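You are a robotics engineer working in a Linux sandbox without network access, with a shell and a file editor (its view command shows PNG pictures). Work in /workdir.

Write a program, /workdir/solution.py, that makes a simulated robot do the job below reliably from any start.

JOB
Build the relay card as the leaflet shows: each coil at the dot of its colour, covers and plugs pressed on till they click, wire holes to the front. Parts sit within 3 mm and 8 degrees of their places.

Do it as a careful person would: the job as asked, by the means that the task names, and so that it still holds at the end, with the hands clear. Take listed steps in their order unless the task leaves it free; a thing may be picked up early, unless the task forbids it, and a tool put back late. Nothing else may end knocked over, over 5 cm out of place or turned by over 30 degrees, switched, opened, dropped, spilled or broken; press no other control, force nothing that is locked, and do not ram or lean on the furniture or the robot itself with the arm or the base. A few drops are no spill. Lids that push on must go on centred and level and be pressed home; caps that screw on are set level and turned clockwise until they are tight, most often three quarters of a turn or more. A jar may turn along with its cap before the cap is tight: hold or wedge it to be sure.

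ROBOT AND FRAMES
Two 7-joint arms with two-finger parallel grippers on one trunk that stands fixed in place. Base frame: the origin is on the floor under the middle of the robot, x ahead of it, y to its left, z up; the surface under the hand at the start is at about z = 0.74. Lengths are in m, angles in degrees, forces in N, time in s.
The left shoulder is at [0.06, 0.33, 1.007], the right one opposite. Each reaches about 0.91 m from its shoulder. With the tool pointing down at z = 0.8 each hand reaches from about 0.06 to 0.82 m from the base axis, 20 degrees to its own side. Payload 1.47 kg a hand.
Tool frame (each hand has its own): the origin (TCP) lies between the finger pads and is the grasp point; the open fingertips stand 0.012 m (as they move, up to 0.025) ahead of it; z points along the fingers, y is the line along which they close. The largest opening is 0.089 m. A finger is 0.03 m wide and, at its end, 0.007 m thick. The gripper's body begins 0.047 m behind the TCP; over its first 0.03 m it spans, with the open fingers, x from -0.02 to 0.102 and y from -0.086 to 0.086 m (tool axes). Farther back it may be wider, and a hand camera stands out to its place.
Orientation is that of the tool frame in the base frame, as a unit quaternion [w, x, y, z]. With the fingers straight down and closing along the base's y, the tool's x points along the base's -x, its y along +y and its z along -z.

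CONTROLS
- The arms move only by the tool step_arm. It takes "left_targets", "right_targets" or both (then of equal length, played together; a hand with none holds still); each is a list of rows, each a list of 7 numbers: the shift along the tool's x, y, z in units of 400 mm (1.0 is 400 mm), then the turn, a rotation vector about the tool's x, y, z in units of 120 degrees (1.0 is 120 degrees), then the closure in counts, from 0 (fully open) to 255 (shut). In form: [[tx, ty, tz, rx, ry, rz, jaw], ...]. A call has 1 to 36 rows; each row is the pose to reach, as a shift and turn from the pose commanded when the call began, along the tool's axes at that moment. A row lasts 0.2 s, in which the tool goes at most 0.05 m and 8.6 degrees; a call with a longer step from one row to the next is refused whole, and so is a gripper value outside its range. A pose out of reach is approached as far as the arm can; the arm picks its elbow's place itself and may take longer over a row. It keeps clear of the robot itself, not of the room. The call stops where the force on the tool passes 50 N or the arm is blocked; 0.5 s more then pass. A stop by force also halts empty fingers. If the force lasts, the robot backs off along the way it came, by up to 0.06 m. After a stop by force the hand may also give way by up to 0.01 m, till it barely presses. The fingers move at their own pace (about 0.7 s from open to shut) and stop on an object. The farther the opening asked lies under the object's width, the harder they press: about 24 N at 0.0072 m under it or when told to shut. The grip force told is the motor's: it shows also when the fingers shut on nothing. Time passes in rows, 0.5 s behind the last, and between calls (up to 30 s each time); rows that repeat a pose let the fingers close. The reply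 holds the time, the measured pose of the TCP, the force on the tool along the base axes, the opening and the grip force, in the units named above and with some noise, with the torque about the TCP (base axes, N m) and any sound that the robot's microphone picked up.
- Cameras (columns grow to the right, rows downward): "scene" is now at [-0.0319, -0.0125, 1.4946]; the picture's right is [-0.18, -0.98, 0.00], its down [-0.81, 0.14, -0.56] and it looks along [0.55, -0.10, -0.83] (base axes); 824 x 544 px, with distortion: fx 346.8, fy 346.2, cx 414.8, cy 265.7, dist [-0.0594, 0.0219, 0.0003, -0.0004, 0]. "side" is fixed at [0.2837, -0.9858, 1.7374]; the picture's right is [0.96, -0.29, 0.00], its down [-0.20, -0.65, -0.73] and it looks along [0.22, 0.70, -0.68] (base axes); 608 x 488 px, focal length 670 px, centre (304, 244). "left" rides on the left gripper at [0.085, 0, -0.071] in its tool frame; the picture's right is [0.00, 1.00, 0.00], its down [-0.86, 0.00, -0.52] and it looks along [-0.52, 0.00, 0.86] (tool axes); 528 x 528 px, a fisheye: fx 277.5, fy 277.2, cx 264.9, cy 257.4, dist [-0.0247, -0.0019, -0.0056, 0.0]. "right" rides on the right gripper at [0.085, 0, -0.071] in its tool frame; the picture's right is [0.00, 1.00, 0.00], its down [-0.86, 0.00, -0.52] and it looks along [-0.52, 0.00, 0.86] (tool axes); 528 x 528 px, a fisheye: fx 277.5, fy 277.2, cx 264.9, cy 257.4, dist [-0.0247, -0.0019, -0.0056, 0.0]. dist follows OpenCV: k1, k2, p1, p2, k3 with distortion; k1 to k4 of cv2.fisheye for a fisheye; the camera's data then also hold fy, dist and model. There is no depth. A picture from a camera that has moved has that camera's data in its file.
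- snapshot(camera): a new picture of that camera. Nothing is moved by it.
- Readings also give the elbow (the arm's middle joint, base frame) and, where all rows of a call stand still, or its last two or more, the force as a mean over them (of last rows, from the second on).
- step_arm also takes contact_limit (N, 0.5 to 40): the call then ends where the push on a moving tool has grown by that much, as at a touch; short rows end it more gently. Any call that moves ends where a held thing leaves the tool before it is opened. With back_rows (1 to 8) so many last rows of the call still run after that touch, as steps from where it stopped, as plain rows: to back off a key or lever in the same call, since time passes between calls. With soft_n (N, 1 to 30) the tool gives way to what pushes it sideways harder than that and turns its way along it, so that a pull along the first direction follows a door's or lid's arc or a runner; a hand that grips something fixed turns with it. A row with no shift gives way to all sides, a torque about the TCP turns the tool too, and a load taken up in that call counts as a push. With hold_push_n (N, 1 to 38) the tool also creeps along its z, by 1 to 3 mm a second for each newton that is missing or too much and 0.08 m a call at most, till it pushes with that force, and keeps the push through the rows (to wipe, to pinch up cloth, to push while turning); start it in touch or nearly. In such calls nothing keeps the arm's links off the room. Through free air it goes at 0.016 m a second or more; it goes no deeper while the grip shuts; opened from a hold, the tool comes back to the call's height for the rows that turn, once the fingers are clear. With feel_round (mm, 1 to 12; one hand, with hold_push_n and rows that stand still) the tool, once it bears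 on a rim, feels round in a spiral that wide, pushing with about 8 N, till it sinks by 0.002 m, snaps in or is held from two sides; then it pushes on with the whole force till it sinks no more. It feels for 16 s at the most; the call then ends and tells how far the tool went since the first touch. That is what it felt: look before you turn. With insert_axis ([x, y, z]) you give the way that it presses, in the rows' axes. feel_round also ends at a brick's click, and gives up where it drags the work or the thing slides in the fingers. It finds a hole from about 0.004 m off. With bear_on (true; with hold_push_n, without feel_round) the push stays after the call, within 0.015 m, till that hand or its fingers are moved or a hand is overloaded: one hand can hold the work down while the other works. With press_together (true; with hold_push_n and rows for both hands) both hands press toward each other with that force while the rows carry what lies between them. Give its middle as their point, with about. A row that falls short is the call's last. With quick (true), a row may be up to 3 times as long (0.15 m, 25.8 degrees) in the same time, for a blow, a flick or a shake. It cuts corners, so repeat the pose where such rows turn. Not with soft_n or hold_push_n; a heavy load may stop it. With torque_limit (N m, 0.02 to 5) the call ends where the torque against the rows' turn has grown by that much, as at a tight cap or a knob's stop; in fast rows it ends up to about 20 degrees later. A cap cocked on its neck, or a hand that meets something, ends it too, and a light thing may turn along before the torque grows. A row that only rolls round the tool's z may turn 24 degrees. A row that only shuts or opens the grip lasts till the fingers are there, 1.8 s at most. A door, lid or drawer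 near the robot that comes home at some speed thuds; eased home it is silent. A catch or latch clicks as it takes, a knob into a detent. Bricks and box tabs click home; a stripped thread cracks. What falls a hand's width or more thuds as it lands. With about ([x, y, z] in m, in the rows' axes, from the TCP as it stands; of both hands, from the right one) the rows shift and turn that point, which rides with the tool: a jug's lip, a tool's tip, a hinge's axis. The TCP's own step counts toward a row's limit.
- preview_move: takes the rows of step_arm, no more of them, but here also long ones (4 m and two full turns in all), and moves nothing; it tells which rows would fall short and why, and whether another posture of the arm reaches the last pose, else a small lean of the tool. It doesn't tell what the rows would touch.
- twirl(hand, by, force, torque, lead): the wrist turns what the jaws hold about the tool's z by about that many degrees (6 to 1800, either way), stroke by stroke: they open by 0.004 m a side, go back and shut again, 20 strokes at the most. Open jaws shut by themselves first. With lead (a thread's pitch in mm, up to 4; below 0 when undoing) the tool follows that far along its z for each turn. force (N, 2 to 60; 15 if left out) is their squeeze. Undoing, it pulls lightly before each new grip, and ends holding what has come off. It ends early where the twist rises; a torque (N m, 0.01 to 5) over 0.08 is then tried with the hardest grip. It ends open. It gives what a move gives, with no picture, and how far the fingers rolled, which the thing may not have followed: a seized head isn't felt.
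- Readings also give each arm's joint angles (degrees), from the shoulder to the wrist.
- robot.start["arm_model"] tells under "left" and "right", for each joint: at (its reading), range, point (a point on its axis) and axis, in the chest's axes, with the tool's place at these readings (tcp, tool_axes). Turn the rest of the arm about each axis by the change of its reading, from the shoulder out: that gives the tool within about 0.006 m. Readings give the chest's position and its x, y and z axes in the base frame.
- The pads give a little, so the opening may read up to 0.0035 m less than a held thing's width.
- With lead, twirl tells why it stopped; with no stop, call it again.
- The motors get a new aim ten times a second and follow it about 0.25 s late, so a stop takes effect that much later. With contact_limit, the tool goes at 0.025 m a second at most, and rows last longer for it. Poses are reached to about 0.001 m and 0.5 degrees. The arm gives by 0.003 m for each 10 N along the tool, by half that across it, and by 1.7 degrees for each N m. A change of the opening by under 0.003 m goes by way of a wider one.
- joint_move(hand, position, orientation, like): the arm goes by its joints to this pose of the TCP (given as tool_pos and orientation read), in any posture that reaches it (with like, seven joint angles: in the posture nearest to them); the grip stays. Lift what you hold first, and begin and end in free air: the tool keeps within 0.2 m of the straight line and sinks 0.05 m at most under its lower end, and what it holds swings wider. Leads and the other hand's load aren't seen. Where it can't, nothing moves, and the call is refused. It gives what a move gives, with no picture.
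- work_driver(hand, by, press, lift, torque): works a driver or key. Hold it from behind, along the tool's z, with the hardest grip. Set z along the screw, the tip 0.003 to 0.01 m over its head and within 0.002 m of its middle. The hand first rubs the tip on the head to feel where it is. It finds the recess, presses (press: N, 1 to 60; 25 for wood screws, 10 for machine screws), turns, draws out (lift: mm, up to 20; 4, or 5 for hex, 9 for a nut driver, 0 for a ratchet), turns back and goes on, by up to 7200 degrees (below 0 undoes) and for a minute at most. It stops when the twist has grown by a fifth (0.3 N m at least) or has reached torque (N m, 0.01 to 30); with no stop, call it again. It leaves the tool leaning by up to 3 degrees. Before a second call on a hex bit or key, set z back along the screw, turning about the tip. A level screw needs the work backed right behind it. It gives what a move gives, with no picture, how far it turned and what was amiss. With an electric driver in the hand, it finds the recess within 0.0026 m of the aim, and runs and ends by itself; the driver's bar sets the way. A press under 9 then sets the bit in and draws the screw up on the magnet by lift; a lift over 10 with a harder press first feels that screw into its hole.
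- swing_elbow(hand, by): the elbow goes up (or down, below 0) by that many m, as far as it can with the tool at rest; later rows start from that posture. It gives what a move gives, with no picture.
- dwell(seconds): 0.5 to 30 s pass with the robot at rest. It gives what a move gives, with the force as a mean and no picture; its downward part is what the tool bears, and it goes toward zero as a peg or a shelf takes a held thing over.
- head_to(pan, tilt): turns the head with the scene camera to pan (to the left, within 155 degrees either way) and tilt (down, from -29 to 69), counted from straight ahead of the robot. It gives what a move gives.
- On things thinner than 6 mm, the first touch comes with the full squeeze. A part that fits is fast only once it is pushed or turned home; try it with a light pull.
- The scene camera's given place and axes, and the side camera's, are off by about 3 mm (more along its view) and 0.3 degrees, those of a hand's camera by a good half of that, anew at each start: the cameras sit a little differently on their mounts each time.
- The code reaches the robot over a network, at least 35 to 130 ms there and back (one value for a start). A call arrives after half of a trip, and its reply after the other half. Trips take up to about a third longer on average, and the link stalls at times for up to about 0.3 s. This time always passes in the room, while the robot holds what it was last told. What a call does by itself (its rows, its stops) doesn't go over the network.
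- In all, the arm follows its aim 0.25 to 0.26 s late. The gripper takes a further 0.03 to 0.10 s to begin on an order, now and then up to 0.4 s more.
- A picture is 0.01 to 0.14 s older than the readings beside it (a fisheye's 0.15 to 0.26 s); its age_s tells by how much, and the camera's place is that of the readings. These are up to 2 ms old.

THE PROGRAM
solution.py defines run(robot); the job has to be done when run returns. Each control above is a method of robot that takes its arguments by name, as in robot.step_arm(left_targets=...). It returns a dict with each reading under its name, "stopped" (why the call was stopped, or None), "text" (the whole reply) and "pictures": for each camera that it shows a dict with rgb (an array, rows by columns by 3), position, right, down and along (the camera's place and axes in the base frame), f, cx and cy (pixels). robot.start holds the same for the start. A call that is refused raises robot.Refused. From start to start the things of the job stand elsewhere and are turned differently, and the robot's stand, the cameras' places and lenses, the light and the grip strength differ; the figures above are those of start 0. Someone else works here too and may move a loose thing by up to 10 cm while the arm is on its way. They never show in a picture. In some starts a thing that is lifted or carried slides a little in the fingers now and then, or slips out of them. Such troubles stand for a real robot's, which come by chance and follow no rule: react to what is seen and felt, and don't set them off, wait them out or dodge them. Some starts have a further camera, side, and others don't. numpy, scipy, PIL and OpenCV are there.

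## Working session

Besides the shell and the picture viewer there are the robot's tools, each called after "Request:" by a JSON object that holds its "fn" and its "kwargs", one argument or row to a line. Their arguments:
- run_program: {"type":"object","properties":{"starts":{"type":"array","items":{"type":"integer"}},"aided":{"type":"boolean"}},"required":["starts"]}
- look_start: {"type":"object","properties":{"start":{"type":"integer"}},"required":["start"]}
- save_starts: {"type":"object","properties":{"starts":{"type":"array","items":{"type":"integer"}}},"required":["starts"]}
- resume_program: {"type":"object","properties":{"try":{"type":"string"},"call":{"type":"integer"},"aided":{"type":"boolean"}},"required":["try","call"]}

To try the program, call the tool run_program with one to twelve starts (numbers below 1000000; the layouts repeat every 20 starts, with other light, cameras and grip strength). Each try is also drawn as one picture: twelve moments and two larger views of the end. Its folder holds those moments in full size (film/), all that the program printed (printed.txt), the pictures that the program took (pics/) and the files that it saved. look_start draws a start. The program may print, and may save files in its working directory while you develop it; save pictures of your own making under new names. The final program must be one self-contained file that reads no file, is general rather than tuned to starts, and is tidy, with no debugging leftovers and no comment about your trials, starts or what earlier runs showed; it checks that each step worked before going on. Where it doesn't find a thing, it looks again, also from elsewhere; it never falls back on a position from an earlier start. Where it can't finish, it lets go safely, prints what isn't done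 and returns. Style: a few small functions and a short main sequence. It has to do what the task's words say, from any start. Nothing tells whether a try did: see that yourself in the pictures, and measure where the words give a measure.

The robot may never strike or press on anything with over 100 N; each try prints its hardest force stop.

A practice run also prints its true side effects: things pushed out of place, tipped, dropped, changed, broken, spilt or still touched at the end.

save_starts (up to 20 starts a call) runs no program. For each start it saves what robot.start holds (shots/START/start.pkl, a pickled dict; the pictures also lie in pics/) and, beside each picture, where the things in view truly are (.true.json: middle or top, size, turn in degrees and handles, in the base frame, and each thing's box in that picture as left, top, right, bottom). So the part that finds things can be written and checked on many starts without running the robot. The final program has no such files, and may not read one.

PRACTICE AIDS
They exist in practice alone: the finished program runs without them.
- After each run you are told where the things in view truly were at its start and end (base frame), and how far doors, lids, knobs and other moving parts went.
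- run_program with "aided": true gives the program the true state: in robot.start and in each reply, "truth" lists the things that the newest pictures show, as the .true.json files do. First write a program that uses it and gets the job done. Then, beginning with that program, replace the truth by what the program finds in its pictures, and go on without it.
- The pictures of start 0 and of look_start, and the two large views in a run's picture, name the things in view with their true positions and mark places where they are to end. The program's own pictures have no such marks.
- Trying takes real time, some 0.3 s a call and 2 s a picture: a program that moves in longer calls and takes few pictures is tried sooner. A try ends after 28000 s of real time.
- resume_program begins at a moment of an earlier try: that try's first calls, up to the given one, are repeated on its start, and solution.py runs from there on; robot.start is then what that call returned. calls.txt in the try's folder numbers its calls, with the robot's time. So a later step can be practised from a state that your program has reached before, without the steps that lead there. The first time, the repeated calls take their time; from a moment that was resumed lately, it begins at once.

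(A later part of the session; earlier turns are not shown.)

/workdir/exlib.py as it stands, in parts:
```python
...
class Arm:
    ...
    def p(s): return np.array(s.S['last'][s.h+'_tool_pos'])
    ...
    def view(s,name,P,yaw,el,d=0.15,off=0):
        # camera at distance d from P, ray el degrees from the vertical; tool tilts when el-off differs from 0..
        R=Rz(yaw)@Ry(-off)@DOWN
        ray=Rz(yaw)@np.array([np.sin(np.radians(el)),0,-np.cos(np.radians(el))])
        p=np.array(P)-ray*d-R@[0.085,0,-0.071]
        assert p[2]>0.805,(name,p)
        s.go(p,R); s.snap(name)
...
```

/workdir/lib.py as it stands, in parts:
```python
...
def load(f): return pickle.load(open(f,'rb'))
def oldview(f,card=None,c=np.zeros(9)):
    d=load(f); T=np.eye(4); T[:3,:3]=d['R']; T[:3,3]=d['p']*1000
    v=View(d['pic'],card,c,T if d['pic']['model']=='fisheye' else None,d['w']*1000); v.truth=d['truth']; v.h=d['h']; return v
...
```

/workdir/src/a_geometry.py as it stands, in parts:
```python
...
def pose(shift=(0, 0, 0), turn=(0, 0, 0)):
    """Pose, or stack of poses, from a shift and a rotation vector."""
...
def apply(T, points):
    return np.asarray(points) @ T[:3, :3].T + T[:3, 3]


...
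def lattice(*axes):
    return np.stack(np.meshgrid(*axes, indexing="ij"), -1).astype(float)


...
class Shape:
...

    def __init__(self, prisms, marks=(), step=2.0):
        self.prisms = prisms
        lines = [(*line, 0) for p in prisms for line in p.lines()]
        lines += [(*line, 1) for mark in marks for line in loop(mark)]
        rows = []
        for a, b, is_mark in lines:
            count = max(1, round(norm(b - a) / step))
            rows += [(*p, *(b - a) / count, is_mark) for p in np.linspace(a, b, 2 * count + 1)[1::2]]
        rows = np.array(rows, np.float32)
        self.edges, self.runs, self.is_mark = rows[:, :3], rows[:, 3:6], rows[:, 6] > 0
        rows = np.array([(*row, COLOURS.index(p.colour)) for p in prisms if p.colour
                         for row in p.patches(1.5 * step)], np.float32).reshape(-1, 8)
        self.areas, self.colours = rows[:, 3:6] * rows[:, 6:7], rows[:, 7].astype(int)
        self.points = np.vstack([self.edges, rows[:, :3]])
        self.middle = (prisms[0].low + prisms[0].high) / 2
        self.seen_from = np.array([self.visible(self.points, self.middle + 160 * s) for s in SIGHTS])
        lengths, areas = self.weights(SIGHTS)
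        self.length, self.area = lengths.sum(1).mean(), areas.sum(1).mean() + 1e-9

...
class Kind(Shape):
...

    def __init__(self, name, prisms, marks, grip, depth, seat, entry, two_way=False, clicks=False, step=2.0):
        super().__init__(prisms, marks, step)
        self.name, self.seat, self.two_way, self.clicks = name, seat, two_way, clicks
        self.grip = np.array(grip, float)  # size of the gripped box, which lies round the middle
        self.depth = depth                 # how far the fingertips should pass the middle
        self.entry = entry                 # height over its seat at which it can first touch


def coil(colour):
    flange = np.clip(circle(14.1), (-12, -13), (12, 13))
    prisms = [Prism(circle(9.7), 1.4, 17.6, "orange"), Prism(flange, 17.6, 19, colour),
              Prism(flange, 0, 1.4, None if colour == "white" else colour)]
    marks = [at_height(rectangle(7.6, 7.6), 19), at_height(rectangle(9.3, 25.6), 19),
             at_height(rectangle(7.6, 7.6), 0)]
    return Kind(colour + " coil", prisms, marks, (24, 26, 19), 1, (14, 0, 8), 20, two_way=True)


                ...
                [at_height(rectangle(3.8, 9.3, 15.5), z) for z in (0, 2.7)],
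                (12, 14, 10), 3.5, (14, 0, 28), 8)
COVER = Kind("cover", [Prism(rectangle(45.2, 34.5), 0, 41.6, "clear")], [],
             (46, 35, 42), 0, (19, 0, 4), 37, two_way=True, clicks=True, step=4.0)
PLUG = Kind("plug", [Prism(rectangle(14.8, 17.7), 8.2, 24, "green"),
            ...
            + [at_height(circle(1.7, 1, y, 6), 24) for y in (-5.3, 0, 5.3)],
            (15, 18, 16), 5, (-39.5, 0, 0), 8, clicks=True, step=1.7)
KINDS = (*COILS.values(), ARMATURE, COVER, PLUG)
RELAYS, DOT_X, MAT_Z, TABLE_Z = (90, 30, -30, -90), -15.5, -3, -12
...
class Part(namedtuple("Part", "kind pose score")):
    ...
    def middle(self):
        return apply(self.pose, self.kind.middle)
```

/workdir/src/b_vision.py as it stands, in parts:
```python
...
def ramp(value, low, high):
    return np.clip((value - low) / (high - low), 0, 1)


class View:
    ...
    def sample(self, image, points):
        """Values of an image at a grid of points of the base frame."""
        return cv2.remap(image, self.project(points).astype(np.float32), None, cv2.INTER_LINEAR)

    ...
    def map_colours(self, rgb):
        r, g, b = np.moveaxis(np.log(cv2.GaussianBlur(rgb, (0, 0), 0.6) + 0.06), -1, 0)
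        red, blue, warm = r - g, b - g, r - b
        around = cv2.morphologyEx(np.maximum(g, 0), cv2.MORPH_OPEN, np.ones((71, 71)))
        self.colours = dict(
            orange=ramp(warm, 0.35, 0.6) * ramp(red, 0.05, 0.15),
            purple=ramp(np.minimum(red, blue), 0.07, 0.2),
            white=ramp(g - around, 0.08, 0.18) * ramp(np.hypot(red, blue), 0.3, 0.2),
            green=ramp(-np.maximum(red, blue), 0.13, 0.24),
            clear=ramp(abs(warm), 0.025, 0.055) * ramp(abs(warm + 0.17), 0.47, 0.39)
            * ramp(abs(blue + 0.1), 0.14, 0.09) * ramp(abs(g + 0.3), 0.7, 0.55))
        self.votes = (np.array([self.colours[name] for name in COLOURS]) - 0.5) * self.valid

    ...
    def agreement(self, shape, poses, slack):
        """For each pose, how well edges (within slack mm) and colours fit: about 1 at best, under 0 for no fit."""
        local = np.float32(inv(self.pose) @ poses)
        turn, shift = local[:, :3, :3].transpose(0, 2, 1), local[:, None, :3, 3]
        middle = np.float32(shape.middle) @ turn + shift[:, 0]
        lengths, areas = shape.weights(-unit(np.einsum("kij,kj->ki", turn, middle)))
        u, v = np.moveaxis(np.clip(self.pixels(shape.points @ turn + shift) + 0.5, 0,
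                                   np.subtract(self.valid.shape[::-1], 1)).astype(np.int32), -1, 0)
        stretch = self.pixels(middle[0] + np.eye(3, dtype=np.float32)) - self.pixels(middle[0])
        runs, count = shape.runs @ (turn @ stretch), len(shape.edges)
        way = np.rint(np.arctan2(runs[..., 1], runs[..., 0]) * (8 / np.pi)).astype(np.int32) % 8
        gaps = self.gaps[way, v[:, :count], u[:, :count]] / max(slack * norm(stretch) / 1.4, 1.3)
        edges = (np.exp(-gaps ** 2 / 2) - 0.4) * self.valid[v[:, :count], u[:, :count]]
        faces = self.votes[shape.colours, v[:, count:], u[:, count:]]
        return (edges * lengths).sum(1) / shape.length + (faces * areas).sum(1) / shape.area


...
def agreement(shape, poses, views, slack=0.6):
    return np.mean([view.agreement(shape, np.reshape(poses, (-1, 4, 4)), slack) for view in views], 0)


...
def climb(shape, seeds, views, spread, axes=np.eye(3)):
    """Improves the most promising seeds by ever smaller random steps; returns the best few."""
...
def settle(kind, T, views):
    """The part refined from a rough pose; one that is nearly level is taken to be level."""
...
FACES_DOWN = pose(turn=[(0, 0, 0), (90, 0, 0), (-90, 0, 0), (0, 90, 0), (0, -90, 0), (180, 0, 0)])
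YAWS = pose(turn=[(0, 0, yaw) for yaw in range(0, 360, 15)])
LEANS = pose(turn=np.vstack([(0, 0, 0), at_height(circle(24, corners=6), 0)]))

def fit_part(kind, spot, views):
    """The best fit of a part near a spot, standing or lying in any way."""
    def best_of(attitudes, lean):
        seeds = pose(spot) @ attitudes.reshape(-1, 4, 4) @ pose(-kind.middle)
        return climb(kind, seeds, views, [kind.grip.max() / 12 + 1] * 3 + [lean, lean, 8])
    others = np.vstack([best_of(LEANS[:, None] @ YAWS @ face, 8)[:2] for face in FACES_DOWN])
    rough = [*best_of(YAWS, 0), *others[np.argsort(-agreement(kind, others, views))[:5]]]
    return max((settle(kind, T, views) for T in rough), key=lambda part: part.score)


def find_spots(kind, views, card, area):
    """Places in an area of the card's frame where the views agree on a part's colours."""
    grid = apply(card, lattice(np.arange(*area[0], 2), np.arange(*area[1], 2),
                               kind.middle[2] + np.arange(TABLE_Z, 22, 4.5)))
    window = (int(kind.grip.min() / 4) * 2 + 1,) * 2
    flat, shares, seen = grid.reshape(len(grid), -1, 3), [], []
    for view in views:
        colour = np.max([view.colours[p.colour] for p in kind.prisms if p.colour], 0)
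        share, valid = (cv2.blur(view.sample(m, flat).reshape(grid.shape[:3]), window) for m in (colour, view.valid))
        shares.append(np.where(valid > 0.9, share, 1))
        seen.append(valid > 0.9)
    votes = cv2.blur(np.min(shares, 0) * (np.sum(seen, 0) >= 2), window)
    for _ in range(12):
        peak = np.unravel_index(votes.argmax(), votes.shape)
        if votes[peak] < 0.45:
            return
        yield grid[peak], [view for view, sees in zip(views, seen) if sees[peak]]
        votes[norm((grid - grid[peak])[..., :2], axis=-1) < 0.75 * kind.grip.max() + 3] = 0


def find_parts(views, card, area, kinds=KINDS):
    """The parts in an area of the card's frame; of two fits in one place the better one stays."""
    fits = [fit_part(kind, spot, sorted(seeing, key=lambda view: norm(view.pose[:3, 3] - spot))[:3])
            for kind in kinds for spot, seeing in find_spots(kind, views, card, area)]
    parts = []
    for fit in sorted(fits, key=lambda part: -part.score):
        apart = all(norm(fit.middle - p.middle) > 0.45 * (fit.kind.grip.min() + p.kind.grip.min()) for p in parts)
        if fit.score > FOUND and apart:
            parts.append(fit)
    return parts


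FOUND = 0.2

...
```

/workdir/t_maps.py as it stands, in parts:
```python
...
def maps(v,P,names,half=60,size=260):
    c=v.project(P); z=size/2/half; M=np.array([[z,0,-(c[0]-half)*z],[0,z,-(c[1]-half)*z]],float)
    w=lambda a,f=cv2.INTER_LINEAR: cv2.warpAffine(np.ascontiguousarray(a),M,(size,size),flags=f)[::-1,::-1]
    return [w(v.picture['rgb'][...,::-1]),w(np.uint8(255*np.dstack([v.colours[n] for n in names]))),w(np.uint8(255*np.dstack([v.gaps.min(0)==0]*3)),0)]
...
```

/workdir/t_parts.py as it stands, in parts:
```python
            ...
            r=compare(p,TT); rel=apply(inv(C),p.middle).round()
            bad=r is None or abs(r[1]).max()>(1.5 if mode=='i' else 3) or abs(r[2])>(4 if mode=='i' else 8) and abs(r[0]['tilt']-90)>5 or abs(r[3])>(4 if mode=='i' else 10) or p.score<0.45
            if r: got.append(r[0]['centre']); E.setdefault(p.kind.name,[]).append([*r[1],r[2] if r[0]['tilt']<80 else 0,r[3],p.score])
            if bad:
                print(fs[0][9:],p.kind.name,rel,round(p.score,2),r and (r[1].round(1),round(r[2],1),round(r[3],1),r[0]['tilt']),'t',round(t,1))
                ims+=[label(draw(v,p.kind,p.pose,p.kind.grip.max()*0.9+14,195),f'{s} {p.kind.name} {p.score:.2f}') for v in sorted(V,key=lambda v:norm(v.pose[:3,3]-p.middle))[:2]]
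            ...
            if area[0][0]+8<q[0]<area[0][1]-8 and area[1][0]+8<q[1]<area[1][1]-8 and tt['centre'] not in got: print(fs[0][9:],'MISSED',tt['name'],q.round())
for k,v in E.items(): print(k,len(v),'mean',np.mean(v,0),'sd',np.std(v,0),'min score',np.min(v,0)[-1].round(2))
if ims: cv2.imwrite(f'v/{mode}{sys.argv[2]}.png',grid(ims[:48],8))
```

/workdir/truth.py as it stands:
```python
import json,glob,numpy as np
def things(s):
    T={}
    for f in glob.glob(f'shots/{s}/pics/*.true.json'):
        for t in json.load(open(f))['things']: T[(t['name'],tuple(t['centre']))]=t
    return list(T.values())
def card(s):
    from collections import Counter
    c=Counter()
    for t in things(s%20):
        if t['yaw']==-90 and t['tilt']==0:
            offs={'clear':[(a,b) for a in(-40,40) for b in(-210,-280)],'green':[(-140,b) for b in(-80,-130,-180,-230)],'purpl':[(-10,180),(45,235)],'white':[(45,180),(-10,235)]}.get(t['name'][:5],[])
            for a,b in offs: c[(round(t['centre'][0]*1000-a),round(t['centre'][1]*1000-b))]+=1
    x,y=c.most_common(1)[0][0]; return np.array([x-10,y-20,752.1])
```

View /workdir/v/a.png

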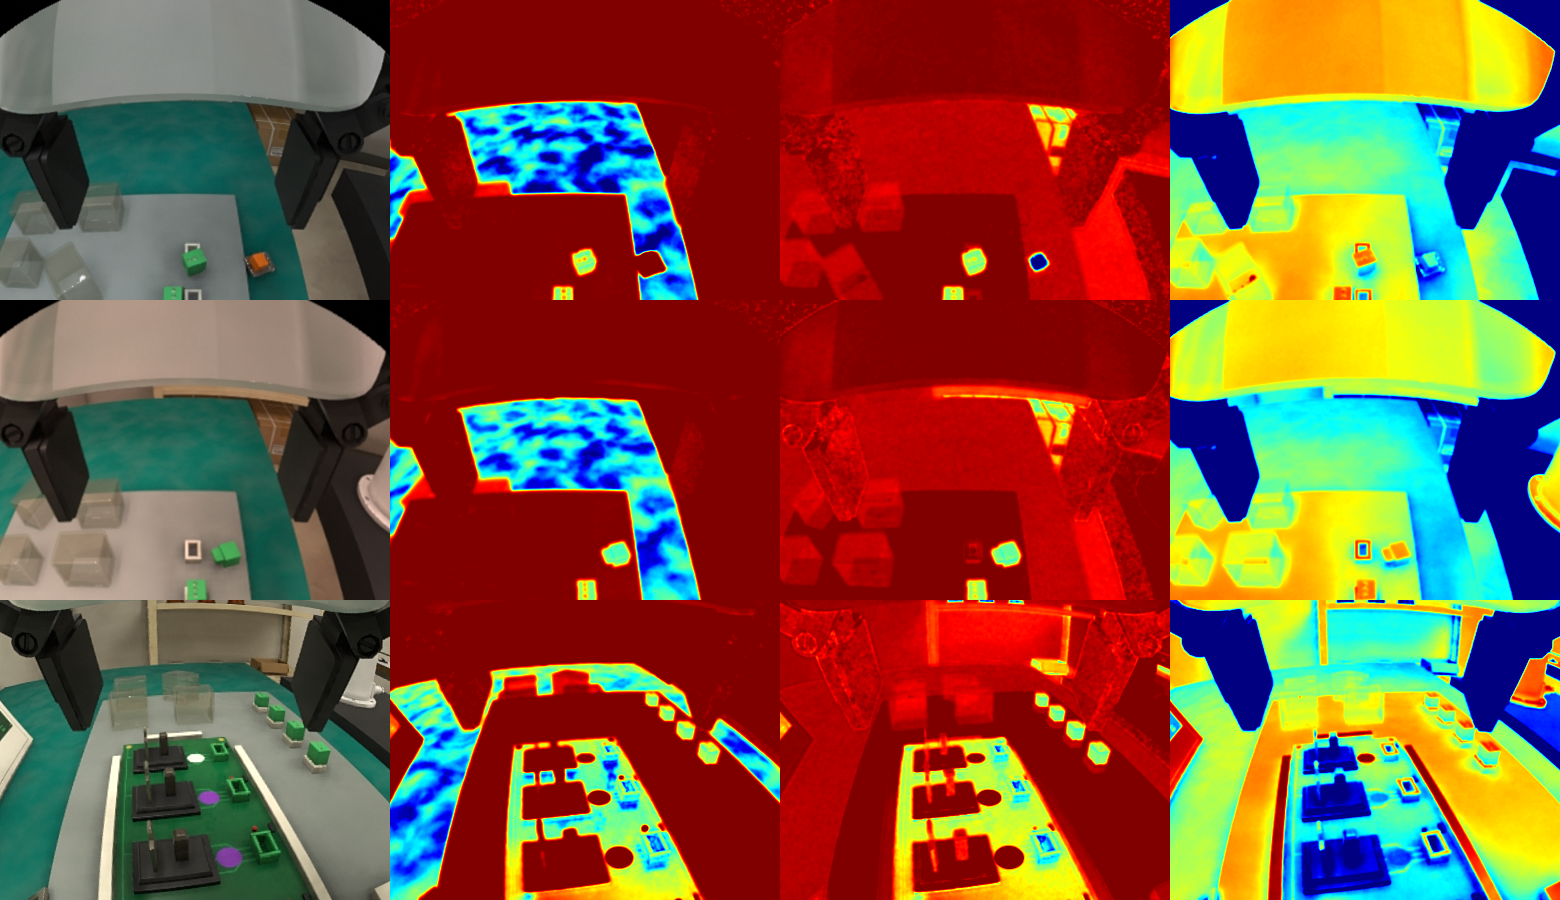

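```bash
cd /workdir && python - <<'E'
s=open('src/a_geometry.py').read()
s=s.replace("def __init__(self, name, prisms, marks, grip, depth, seat, entry, two_way=False, clicks=False, step=2.0):\n        super().__init__(prisms, marks, step)",
"def __init__(self, name, prisms, marks, grip, depth, seat, entry, two_way=False, clicks=False, **look):\n        super().__init__(prisms, marks, **look)")
s=s.replace("    def __init__(self, prisms, marks=(), step=2.0):\n        self.prisms = prisms","    def __init__(self, prisms, marks=(), step=2.0, contrast=1.0):\n        self.prisms, self.contrast = prisms, contrast")
s=s.replace("20, two_way=True)","20, two_way=True, contrast=0.9)").replace("(14, 0, 28), 8)","(14, 0, 28), 8, contrast=1.2)").replace("step=4.0)","step=4.0, contrast=0.65)").replace("step=1.7)","step=1.7, contrast=0.68)")
open('src/a_geometry.py','w').write(s)
s=open('src/b_vision.py').read()
s=s.replace("green=ramp(-np.maximum(red, blue), 0.13, 0.24),","green=ramp(-np.maximum(red, blue), 0.13, 0.24) * (0.68 + 0.32 * ramp(g, -0.45, -0.15)),")
s=s.replace("        return (edges * lengths).sum(1) / shape.length + (faces * areas).sum(1) / shape.area","        return ((edges * lengths).sum(1) / shape.length + (faces * areas).sum(1) / shape.area) / shape.contrast")
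a=s.index("def fit_part"); b=s.index("def find_parts")
s=s[:a]+'''def fit_part(kind, spot, views):
    """The best fit of a part near a spot, standing or lying in any way."""
    def search(attitudes, lean):
        seeds = pose(spot - [(0, 0, 0), (0, 0, 6)])[:, None] @ attitudes.reshape(-1, 4, 4) @ pose(-kind.middle)
        return climb(kind, seeds.reshape(-1, 4, 4), views, [kind.grip.max() / 12 + 1] * 3 + [lean, lean, 8])

    fits = [settle(kind, T, views) for T in search(YAWS, 0)]
    if max(fit.score for fit in fits) < 0.92:
        others = np.vstack([search(LEANS[:, None] @ YAWS @ face, 8)[:2] for face in FACES_DOWN])
        fits += [settle(kind, T, views) for T in others[np.argsort(-agreement(kind, others, views))[:5]]]
    return max(fits, key=lambda fit: fit.score)


def find_spots(kind, views, card, area):
    """Places in an area of the card's frame where the views agree on a part's colours."""
    grid = apply(card, lattice(np.arange(*area[0], 2), np.arange(*area[1], 2),
                               kind.middle[2] + np.arange(TABLE_Z, 30, 4.5)))
    width = int(kind.grip.min() / 4) * 2 + 1

    def shares(images, width):
        return np.array([cv2.blur(view.sample(image, grid.reshape(len(grid), -1, 3)).reshape(grid.shape[:3]),
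                                  (width, width)) for view, image in zip(views, images)])
    colours = [[ramp(view.colours[p.colour], 0.7, 0.9) for p in kind.prisms if p.colour] for view in views]
    seen = shares([view.valid for view in views], width) > 0.9
    votes = np.ma.array(shares(np.max(colours, 1), width), mask=~seen)
    votes = cv2.blur(((votes.min(0) + votes.mean(0)) / 2).filled(0) * (seen.sum(0) >= 2), (width, width))
    votes *= (shares([maps[0] for maps in colours], 2 * width) * seen).max(0) > 0.02
    for _ in range(12):
        peak = np.unravel_index(votes.argmax(), votes.shape)
        if votes[peak] < 0.42:
            return
        yield grid[peak], [view for view, sees in zip(views, seen) if sees[peak]]
        votes[norm((grid - grid[peak])[..., :2], axis=-1) < 0.75 * kind.grip.max() + 3] = 0


'''+s[b:]
s=s.replace("FOUND = 0.2","FOUND = 0.6")
open('src/b_vision.py','w').write(s)
s=open('t_parts.py').read()
s=s.replace("or p.score<0.45","or p.score<0.75").replace("(1.5 if mode=='i' else 3)","(2.2 if mode=='i' else 4)")
s=s.replace("print(fs[0][9:],p.kind.name,rel,round(p.score,2),r and (r[1].round(1),round(r[2],1),round(r[3],1),r[0]['tilt']),'t',round(t,1))","print(fs[0][14:-4],p.kind.name,rel,round(p.score,2),r and np.r_[r[1],r[2],r[3],r[0]['tilt']].round(1))")
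s=s.replace("got=[]","got=[]; E.setdefault('t',[]).append([t])")
s=s.replace("'mean',np.mean(v,0),'sd',np.std(v,0),'min score'","'mean',np.mean(v,0)[-1].round(2),'min'")
open('t_parts.py','w').write(s)
E
export OMP_NUM_THREADS=1 OPENBLAS_NUM_THREADS=1
python t_parts.py s 0 1 6 > o1.txt & python t_parts.py s 7 9 14 > o2.txt; wait; wc -l o1.txt o2.txt; tail -n 22 o1.txt o2.txt
```

```text
  22 o1.txt
  28 o2.txt
  50 total
==> o1.txt <==
0/ls0 plug [-36. -28.   6.] 0.7 None
0/ls0 plug [-36.  96.   9.] 0.64 None
0/ls0 plug [-37.  33.  10.] 0.63 None
start0/rs0.pkl MISSED green terminal plug [-129.  -60.    9.]
start0/rs0.pkl MISSED green terminal plug [-110. -156.    9.]
start0/rs0.pkl MISSED green terminal plug [-128. -194.    9.]
1/ls0 plug [-38.  93.  11.] 0.63 None
1/rs0 plug [-35. -86.   4.] 0.65 None
start1/rs0.pkl MISSED green terminal plug [-130.  -60.    9.]
start1/rs0.pkl MISSED green terminal plug [-130. -110.    9.]
start1/rs0.pkl MISSED green terminal plug [-149. -142.    9.]
6/ls0 plug [-32. -31.  -5.] 0.65 None
6/ls0 plug [-36. 106.  17.] 0.63 None
start6/rs0.pkl MISSED green terminal plug [-148.  -67.    9.]
start6/rs0.pkl MISSED green terminal plug [-131. -160.    9.]
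start6/rs0.pkl MISSED green terminal plug [-131. -210.    9.]
t 6 mean 27.95 min 12.13
armature 12 mean 0.98 min 0.84
white coil 6 mean 1.01 min 0.95
purple coil 6 mean 0.94 min 0.88
cover 12 mean 1.08 min 0.97
plug 3 mean 1.0 min 0.95

==> o2.txt <==
9/ls0 plug [-33. 105.  23.] 0.62 None
start9/ls0.pkl MISSED white coil [ 55. 200.   5.]
start9/ls0.pkl MISSED relay armature [-58. 193.   2.]
start9/ls0.pkl MISSED white coil [-20. 256.   5.]
start9/rs0.pkl MISSED green terminal plug [-129.  -60.    8.]
start9/rs0.pkl MISSED green terminal plug [-129. -110.    8.]
start9/rs0.pkl MISSED green terminal plug [-129. -160.    8.]
14/ls0 plug [-34.  96.   2.] 0.69 None
14/ls0 plug [-37. -13.   7.] 0.6 None
14/rs0 plug [-36. -87.   5.] 0.71 None
14/rs0 plug [-36. -27.   5.] 0.62 None
start14/rs0.pkl MISSED clear relay cover [  50. -190.   18.]
start14/rs0.pkl MISSED green terminal plug [-130.  -60.    9.]
start14/rs0.pkl MISSED green terminal plug [-130. -110.    9.]
start14/rs0.pkl MISSED green terminal plug [-130. -160.    9.]
start14/rs0.pkl MISSED green terminal plug [-130. -210.    9.]
t 6 mean 26.99 min 16.64
white coil 4 mean 1.09 min 1.0
armature 13 mean 0.95 min 0.77
purple coil 6 mean 0.91 min 0.83
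cover 11 mean 1.02 min 0.89
plug 2 mean 1.05 min 1.03
```

```bash
cd /workdir && cat > t_col.py <<'E'
from lib import *
cal=load('cal4.pkl')
ims=[]
for s,h,names in [(14,'r',['white','green','clear']),(9,'l',['white','purple','orange'])]:
  V=[oldview(f'runs/004_start{s}/{h}s{i}.pkl',cal[s,h][1],cal[s,h][0]) for i in range(4)]
  f=lambda a: cv2.resize(np.ascontiguousarray(a[:420][::-1,::-1]),None,fx=0.72,fy=0.72,interpolation=cv2.INTER_AREA)
  ims+=[f(v.picture['rgb'][...,::-1]) for v in V]+[f(np.uint8(255*np.dstack([v.colours[n]*v.valid+0.25*(1-v.valid) for n in names]))) for v in V]
cv2.imwrite('v/a.png',grid(ims,4))
E
python t_col.py
```

```text
(no output)
```

View /workdir/v/a.png

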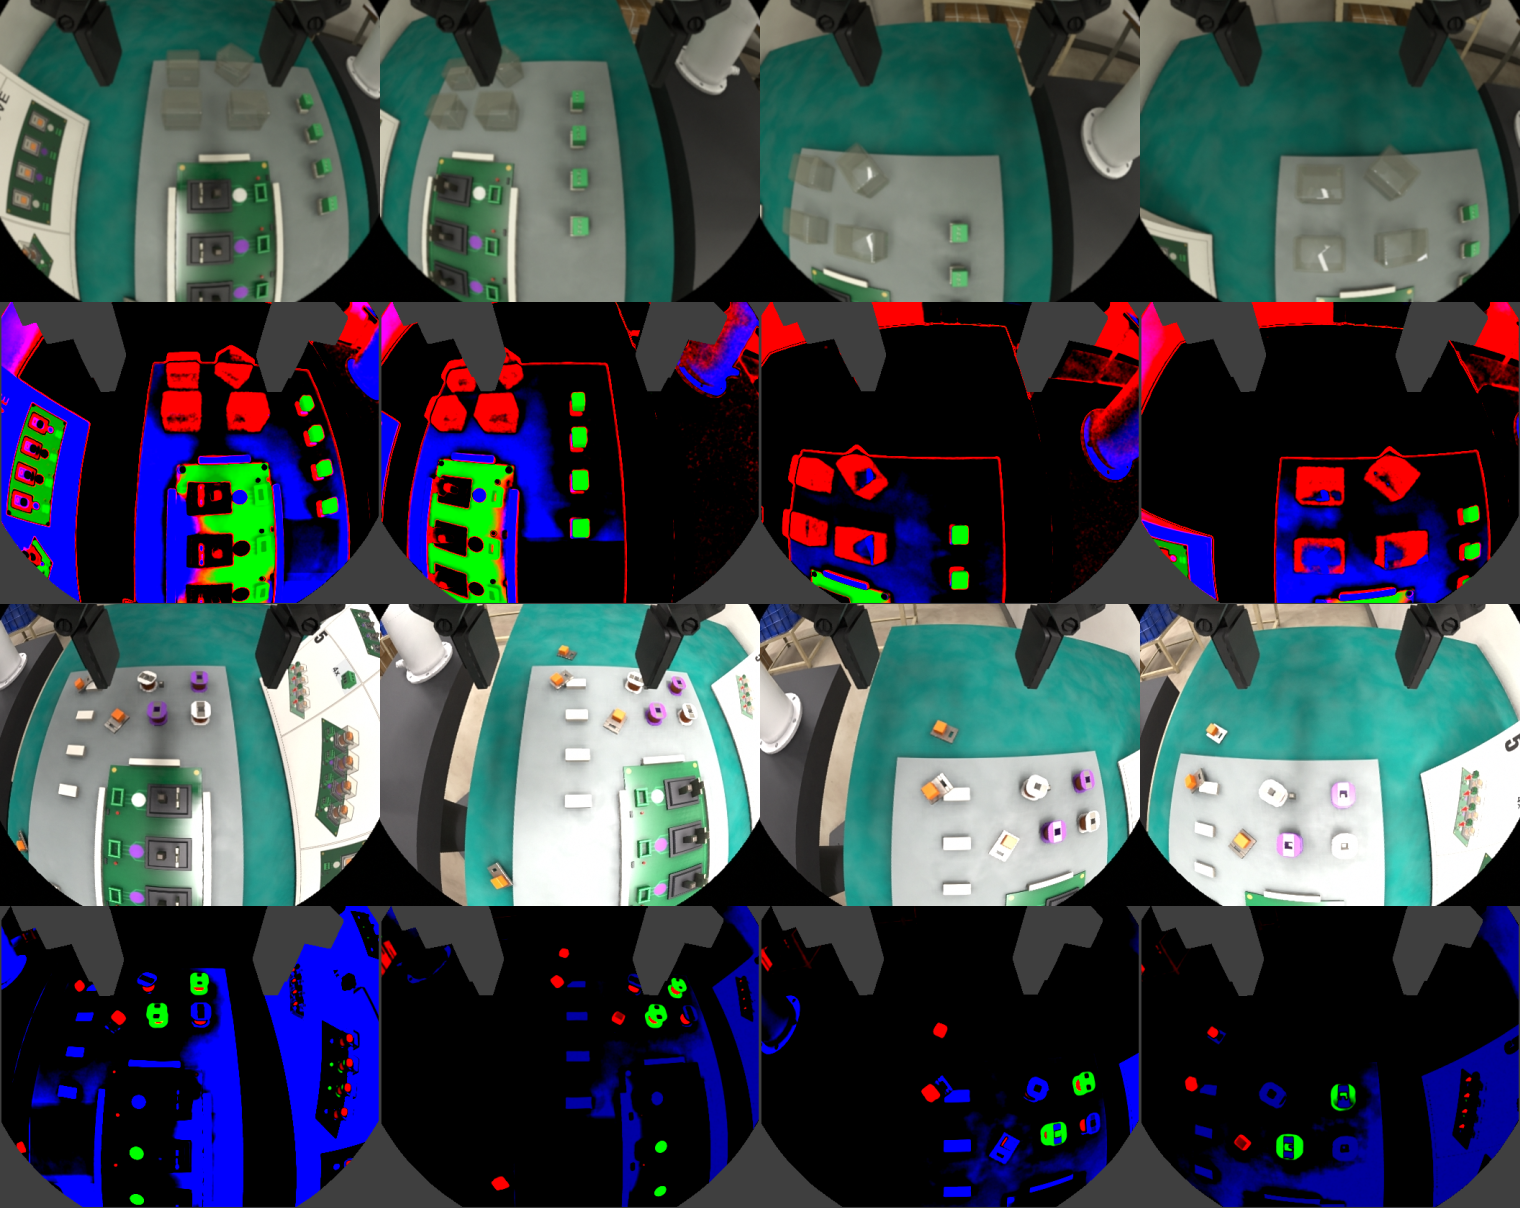

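```bash
cd /workdir && python - <<'E'
s=open('src/b_vision.py').read()
s=s.replace("(0.68 + 0.32 * ramp(g, -0.45, -0.15)),","(0.68 + 0.32 * ramp(vivid, 0.24, 0.36)),")
s=s.replace("red, blue, warm = r - g, b - g, r - b","red, blue, warm, vivid = r - g, b - g, r - b, np.exp(g) - np.exp(np.maximum(r, b))")
s=s.replace("orange=ramp(warm, 0.35, 0.6) * ramp(red, 0.05, 0.15),","orange=ramp(warm, 0.35, 0.6) * ramp(red, -0.05, 0.05),")
s=s.replace("white=ramp(g - around, 0.08, 0.18)","white=ramp(g - around, 0.05, 0.15)")
a=s.index("    colours = [[ramp(view"); b=s.index("    for _ in range(12):")
s=s[:a]+'''    colours = np.array([[ramp(view.colours[p.colour], 0.68, 1) for p in kind.prisms if p.colour] for view in views])
    seen = shares([view.valid for view in views], width) > 0.9
    main, every = (seen * shares(images, width) for images in (colours[:, 0], colours.max(1)))
    twice_seen = np.sort(main, 0)[-2]
    votes = cv2.blur(every.sum(0) / np.maximum(seen.sum(0), 2) * np.minimum(8 * twice_seen, 1) + main.mean(0) / 4,
                     (width, width))
'''+s[b:]
s=s.replace("if votes[peak] < 0.42:","if votes[peak] < 0.5:")
open('src/b_vision.py','w').write(s)
E
cat > t_spots.py <<'E'
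from lib import *
import truth
cal=load('cal4.pkl')
for s in (0,1,6,7,9,14):
  for h in 'lr':
    c,C=cal[s,h]; V=[oldview(f'runs/004_start{s}/{h}s{i}.pkl',C,c) for i in range(4)]; area=[(-250,160),(-20,400) if h=='l' else (-400,20)]
    out=[]; t=time.time()
    for k in KINDS:
        T=[np.array(t['centre'])*1000 for t in truth.things(s) if t['name'].endswith(k.name)]; T=[p for p in T if area[1][0]<apply(inv(C),p)[1]<area[1][1]]
        S=[p for p,_ in find_spots(k,V,C,area)]
        out.append(k.name[0]+':'+''.join(str(min(9,int(min(norm(p-q) for q in T)))) if T and min(norm(p-q) for q in T)<14 else '.' for p in S)+'/%d'%len(T))
    print(s,h,*out,round(time.time()-t,1))
E
python t_spots.py
```

```text
0 l w:..8./2 p:.8../2 a:686...../3 c:/0 p:....../0 3.0
0 r w:./0 p:./0 a:4.9/1 c:9895./4 p:8855../4 2.6
1 l w:....8/2 p:8..../2 a:5758..../4 c:/0 p:/0 2.5
1 r w:/0 p:/0 a:/1 c:4996.../4 p:5845./4 2.4
6 l w:....8/2 p:8.../2 a:75679../4 c:........./0 p:./0 2.7
6 r w:/0 p:/0 a:/0 c:6994.../4 p:4845../4 2.1
7 l w:...8/2 p:8.../2 a:856.../3 c:/0 p:..../0 2.1
7 r w:../0 p:./0 a:7.9./1 c:5699/4 p:5995../4 1.9
9 l w:..../2 p:7.../2 a:6566..../4 c:./0 p:..../0 2.0
9 r w:./0 p:./0 a:6.9/1 c:6999/4 p:5955....../4 2.1
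14 l w:...7./2 p:7..../2 a:6666....../4 c:/0 p:...../0 2.2
14 r w:/0 p:/0 a:/0 c:9969./4 p:8844../4 2.2
```

```bash
cd /workdir && cat > t_spots2.py <<'E'
from lib import *
import truth
cal=load('cal4.pkl')
for s in (0,1,9):
    h='l'; c,C=cal[s,h]; V=[oldview(f'runs/004_start{s}/{h}s{i}.pkl',C,c) for i in range(4)]; area=[(-250,160),(-20,400)]
    for k in KINDS[:2]:
        print(s,k.name,[apply(inv(C),np.array(t['centre'])*1000).round().tolist() for t in truth.things(s) if t['name'].endswith(k.name)],'|',*[apply(inv(C),p).round() for p,_ in find_spots(k,V,C,area)])
E
python t_spots2.py
```

```text
0 white coil [[57.0, 199.0, 6.0], [9.0, 271.0, 6.0]] | [128. 276.  -2.] [100. 188.   6.] [ 56. 200.  -2.] [-206.   78.   -2.]
0 purple coil [[58.0, 254.0, 6.0], [2.0, 199.0, 6.0]] | [128. 276.  -2.] [ 56. 254.  -2.] [104. 188.   2.] [-206.   78.   -2.]
1 white coil [[55.0, 200.0, 6.0], [0.0, 255.0, 6.0]] | [-194.  230.   -2.] [ 92. 146.   2.] [ 28. 338.  -2.] [-136.   12.    2.] [ 52. 200.  -2.]
1 purple coil [[55.0, 255.0, 6.0], [0.0, 200.0, 6.0]] | [ 54. 254.  -2.] [ 28. 338.  -2.] [ 92. 144.   2.] [-192.  232.   -2.] [-136.    8.    2.]
9 white coil [[55.0, 200.0, 5.0], [-20.0, 256.0, 5.0]] | [-138.  258.    6.] [-188.  -20.   -2.] [-56. 198.   2.] [-128.  338.   -2.]
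9 purple coil [[55.0, 255.0, 5.0], [0.0, 200.0, 5.0]] | [ 54. 256.  -2.] [-138.  258.    6.] [-190.  -20.   -2.] [-128.  338.   -2.]
```

```bash
cd /workdir && ls runs/004_start1/pics | head -12; du -sh runs/004_start1/pics; head -12 runs/004_start1/calls.txt | cut -c1-150; df -h /workdir | tail -1; cat runs/004_start1/pics/$(ls runs/004_start1/pics | grep left.json | tail -1); echo; python -c "
import pickle
d=pickle.load(open('runs/004_start1/lc1.pkl','rb')); print(d['truth'][:2]); print(d['last'].keys())"; python --version; python -c "import scipy,cv2,numpy; print(scipy.__version__,cv2.__version__,numpy.__version__)"
```

```text
000_left.json
000_left.png
000_right.json
000_right.png
000_scene.json
000_scene.png
000_side.json
000_side.png
008_scene.json
008_scene.png
012_left.json
012_left.png
14M	runs/004_start1/pics
1 3.5 s step_arm
2 6.9 s step_arm
3 7.9 s swing_elbow
4 9.0 s joint_move
5 10.5 s swing_elbow
6 11.5 s joint_move
7 11.6 s snapshot
8 15.1 s step_arm
9 17.7 s step_arm
10 17.8 s snapshot
11 21.6 s step_arm
12 21.6 s snapshot
/dev/vda        252G  1.9G   80G   3% /
{"position": [0.5098, 0.303, 0.9015], "right": [-1.0, -0.0037, 0.0036], "down": [-0.0013, 0.8563, 0.5165], "along": [-0.005, 0.5165, -0.8563], "f": 277.5, "cx": 264.9, "cy": 257.4, "fy": 277.2, "dist": [-0.0247, -0.0019, -0.0056, 0.0], "model": "fisheye", "age_s": 0.242}
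[{'name': 'white coil', 'centre': [0.595, 0.23, 0.758], 'size': [0.026, 0.024, 0.019], 'yaw': -90.0, 'tilt': 0, 'foot_top_z': [0.749, 0.768]}, {'name': 'relay armature', 'centre': [0.563, 0.368, 0.746], 'size': [0.022, 0.031, 0.013], 'yaw': 104.0, 'tilt': 0, 'foot_top_z': [0.74, 0.753]}]
dict_keys(['stopped', 'text', 'clock', 'left_tool_pos', 'left_orientation', 'left_contact_force', 'left_mean force', 'left_ft_torque', 'left_gripper_width', 'left_gripper_force', 'left_joint angles', 'left_elbow', 'right_tool_pos', 'right_orientation', 'right_contact_force', 'right_mean force', 'right_ft_torque', 'right_gripper_width', 'right_gripper_force', 'right_joint angles', 'right_elbow', "left joints allow a turn about the tool's z of", 'chest position', 'chest axes', 'head pan, tilt', 'truth'])
Python 3.13.15
1.16.1 4.12.0 2.3.5
```

```bash
cd /workdir && ls src && sed -n '/^def fit_part/,/^def find_card/p' src/b_vision.py && sed -n '/^class Kind/,/^def coil/p' src/a_geometry.py
```

```text
a_geometry.py
b_vision.py
def fit_part(kind, spot, views):
    """The best fit of a part near a spot, standing or lying in any way."""
    def search(attitudes, lean):
        seeds = pose(spot - [(0, 0, 0), (0, 0, 6)])[:, None] @ attitudes.reshape(-1, 4, 4) @ pose(-kind.middle)
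        return climb(kind, seeds.reshape(-1, 4, 4), views, [kind.grip.max() / 12 + 1] * 3 + [lean, lean, 8])

    fits = [settle(kind, T, views) for T in search(YAWS, 0)]
    if max(fit.score for fit in fits) < 0.92:
        others = np.vstack([search(LEANS[:, None] @ YAWS @ face, 8)[:2] for face in FACES_DOWN])
        fits += [settle(kind, T, views) for T in others[np.argsort(-agreement(kind, others, views))[:5]]]
    return max(fits, key=lambda fit: fit.score)


def find_spots(kind, views, card, area):
    """Places in an area of the card's frame where the views agree on a part's colours."""
    grid = apply(card, lattice(np.arange(*area[0], 2), np.arange(*area[1], 2),
                               kind.middle[2] + np.arange(TABLE_Z, 30, 4.5)))
    width = int(kind.grip.min() / 4) * 2 + 1

    def shares(images, width):
        return np.array([cv2.blur(view.sample(image, grid.reshape(len(grid), -1, 3)).reshape(grid.shape[:3]),
                                  (width, width)) for view, image in zip(views, images)])
    colours = np.array([[ramp(view.colours[p.colour], 0.68, 1) for p in kind.prisms if p.colour] for view in views])
    seen = shares([view.valid for view in views], width) > 0.9
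    main, every = (seen * shares(images, width) for images in (colours[:, 0], colours.max(1)))
    twice_seen = np.sort(main, 0)[-2]
    votes = cv2.blur(every.sum(0) / np.maximum(seen.sum(0), 2) * np.minimum(8 * twice_seen, 1) + main.mean(0) / 4,
                     (width, width))
    for _ in range(12):
        peak = np.unravel_index(votes.argmax(), votes.shape)
        if votes[peak] < 0.5:
            return
        yield grid[peak], [view for view, sees in zip(views, seen) if sees[peak]]
        votes[norm((grid - grid[peak])[..., :2], axis=-1) < 0.75 * kind.grip.max() + 3] = 0


def find_parts(views, card, area, kinds=KINDS):
    """The parts in an area of the card's frame; of two fits in one place the better one stays."""
    fits = [fit_part(kind, spot, sorted(seeing, key=lambda view: norm(view.pose[:3, 3] - spot))[:3])
            for kind in kinds for spot, seeing in find_spots(kind, views, card, area)]
    parts = []
    for fit in sorted(fits, key=lambda part: -part.score):
        apart = all(norm(fit.middle - p.middle) > 0.45 * (fit.kind.grip.min() + p.kind.grip.min()) for p in parts)
        if fit.score > FOUND and apart:
            parts.append(fit)
    return parts


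FOUND = 0.6


def find_card(view, height):
class Kind(Shape):
    """A sort of part: its shape, the box that is gripped and its seat at a relay."""

    def __init__(self, name, prisms, marks, grip, depth, seat, entry, two_way=False, clicks=False, **look):
        super().__init__(prisms, marks, **look)
        self.name, self.seat, self.two_way, self.clicks = name, seat, two_way, clicks
        self.grip = np.array(grip, float)  # size of the gripped box, which lies round the middle
        self.depth = depth                 # how far the fingertips should pass the middle
        self.entry = entry                 # height over its seat at which it can first touch


def coil(colour):
```

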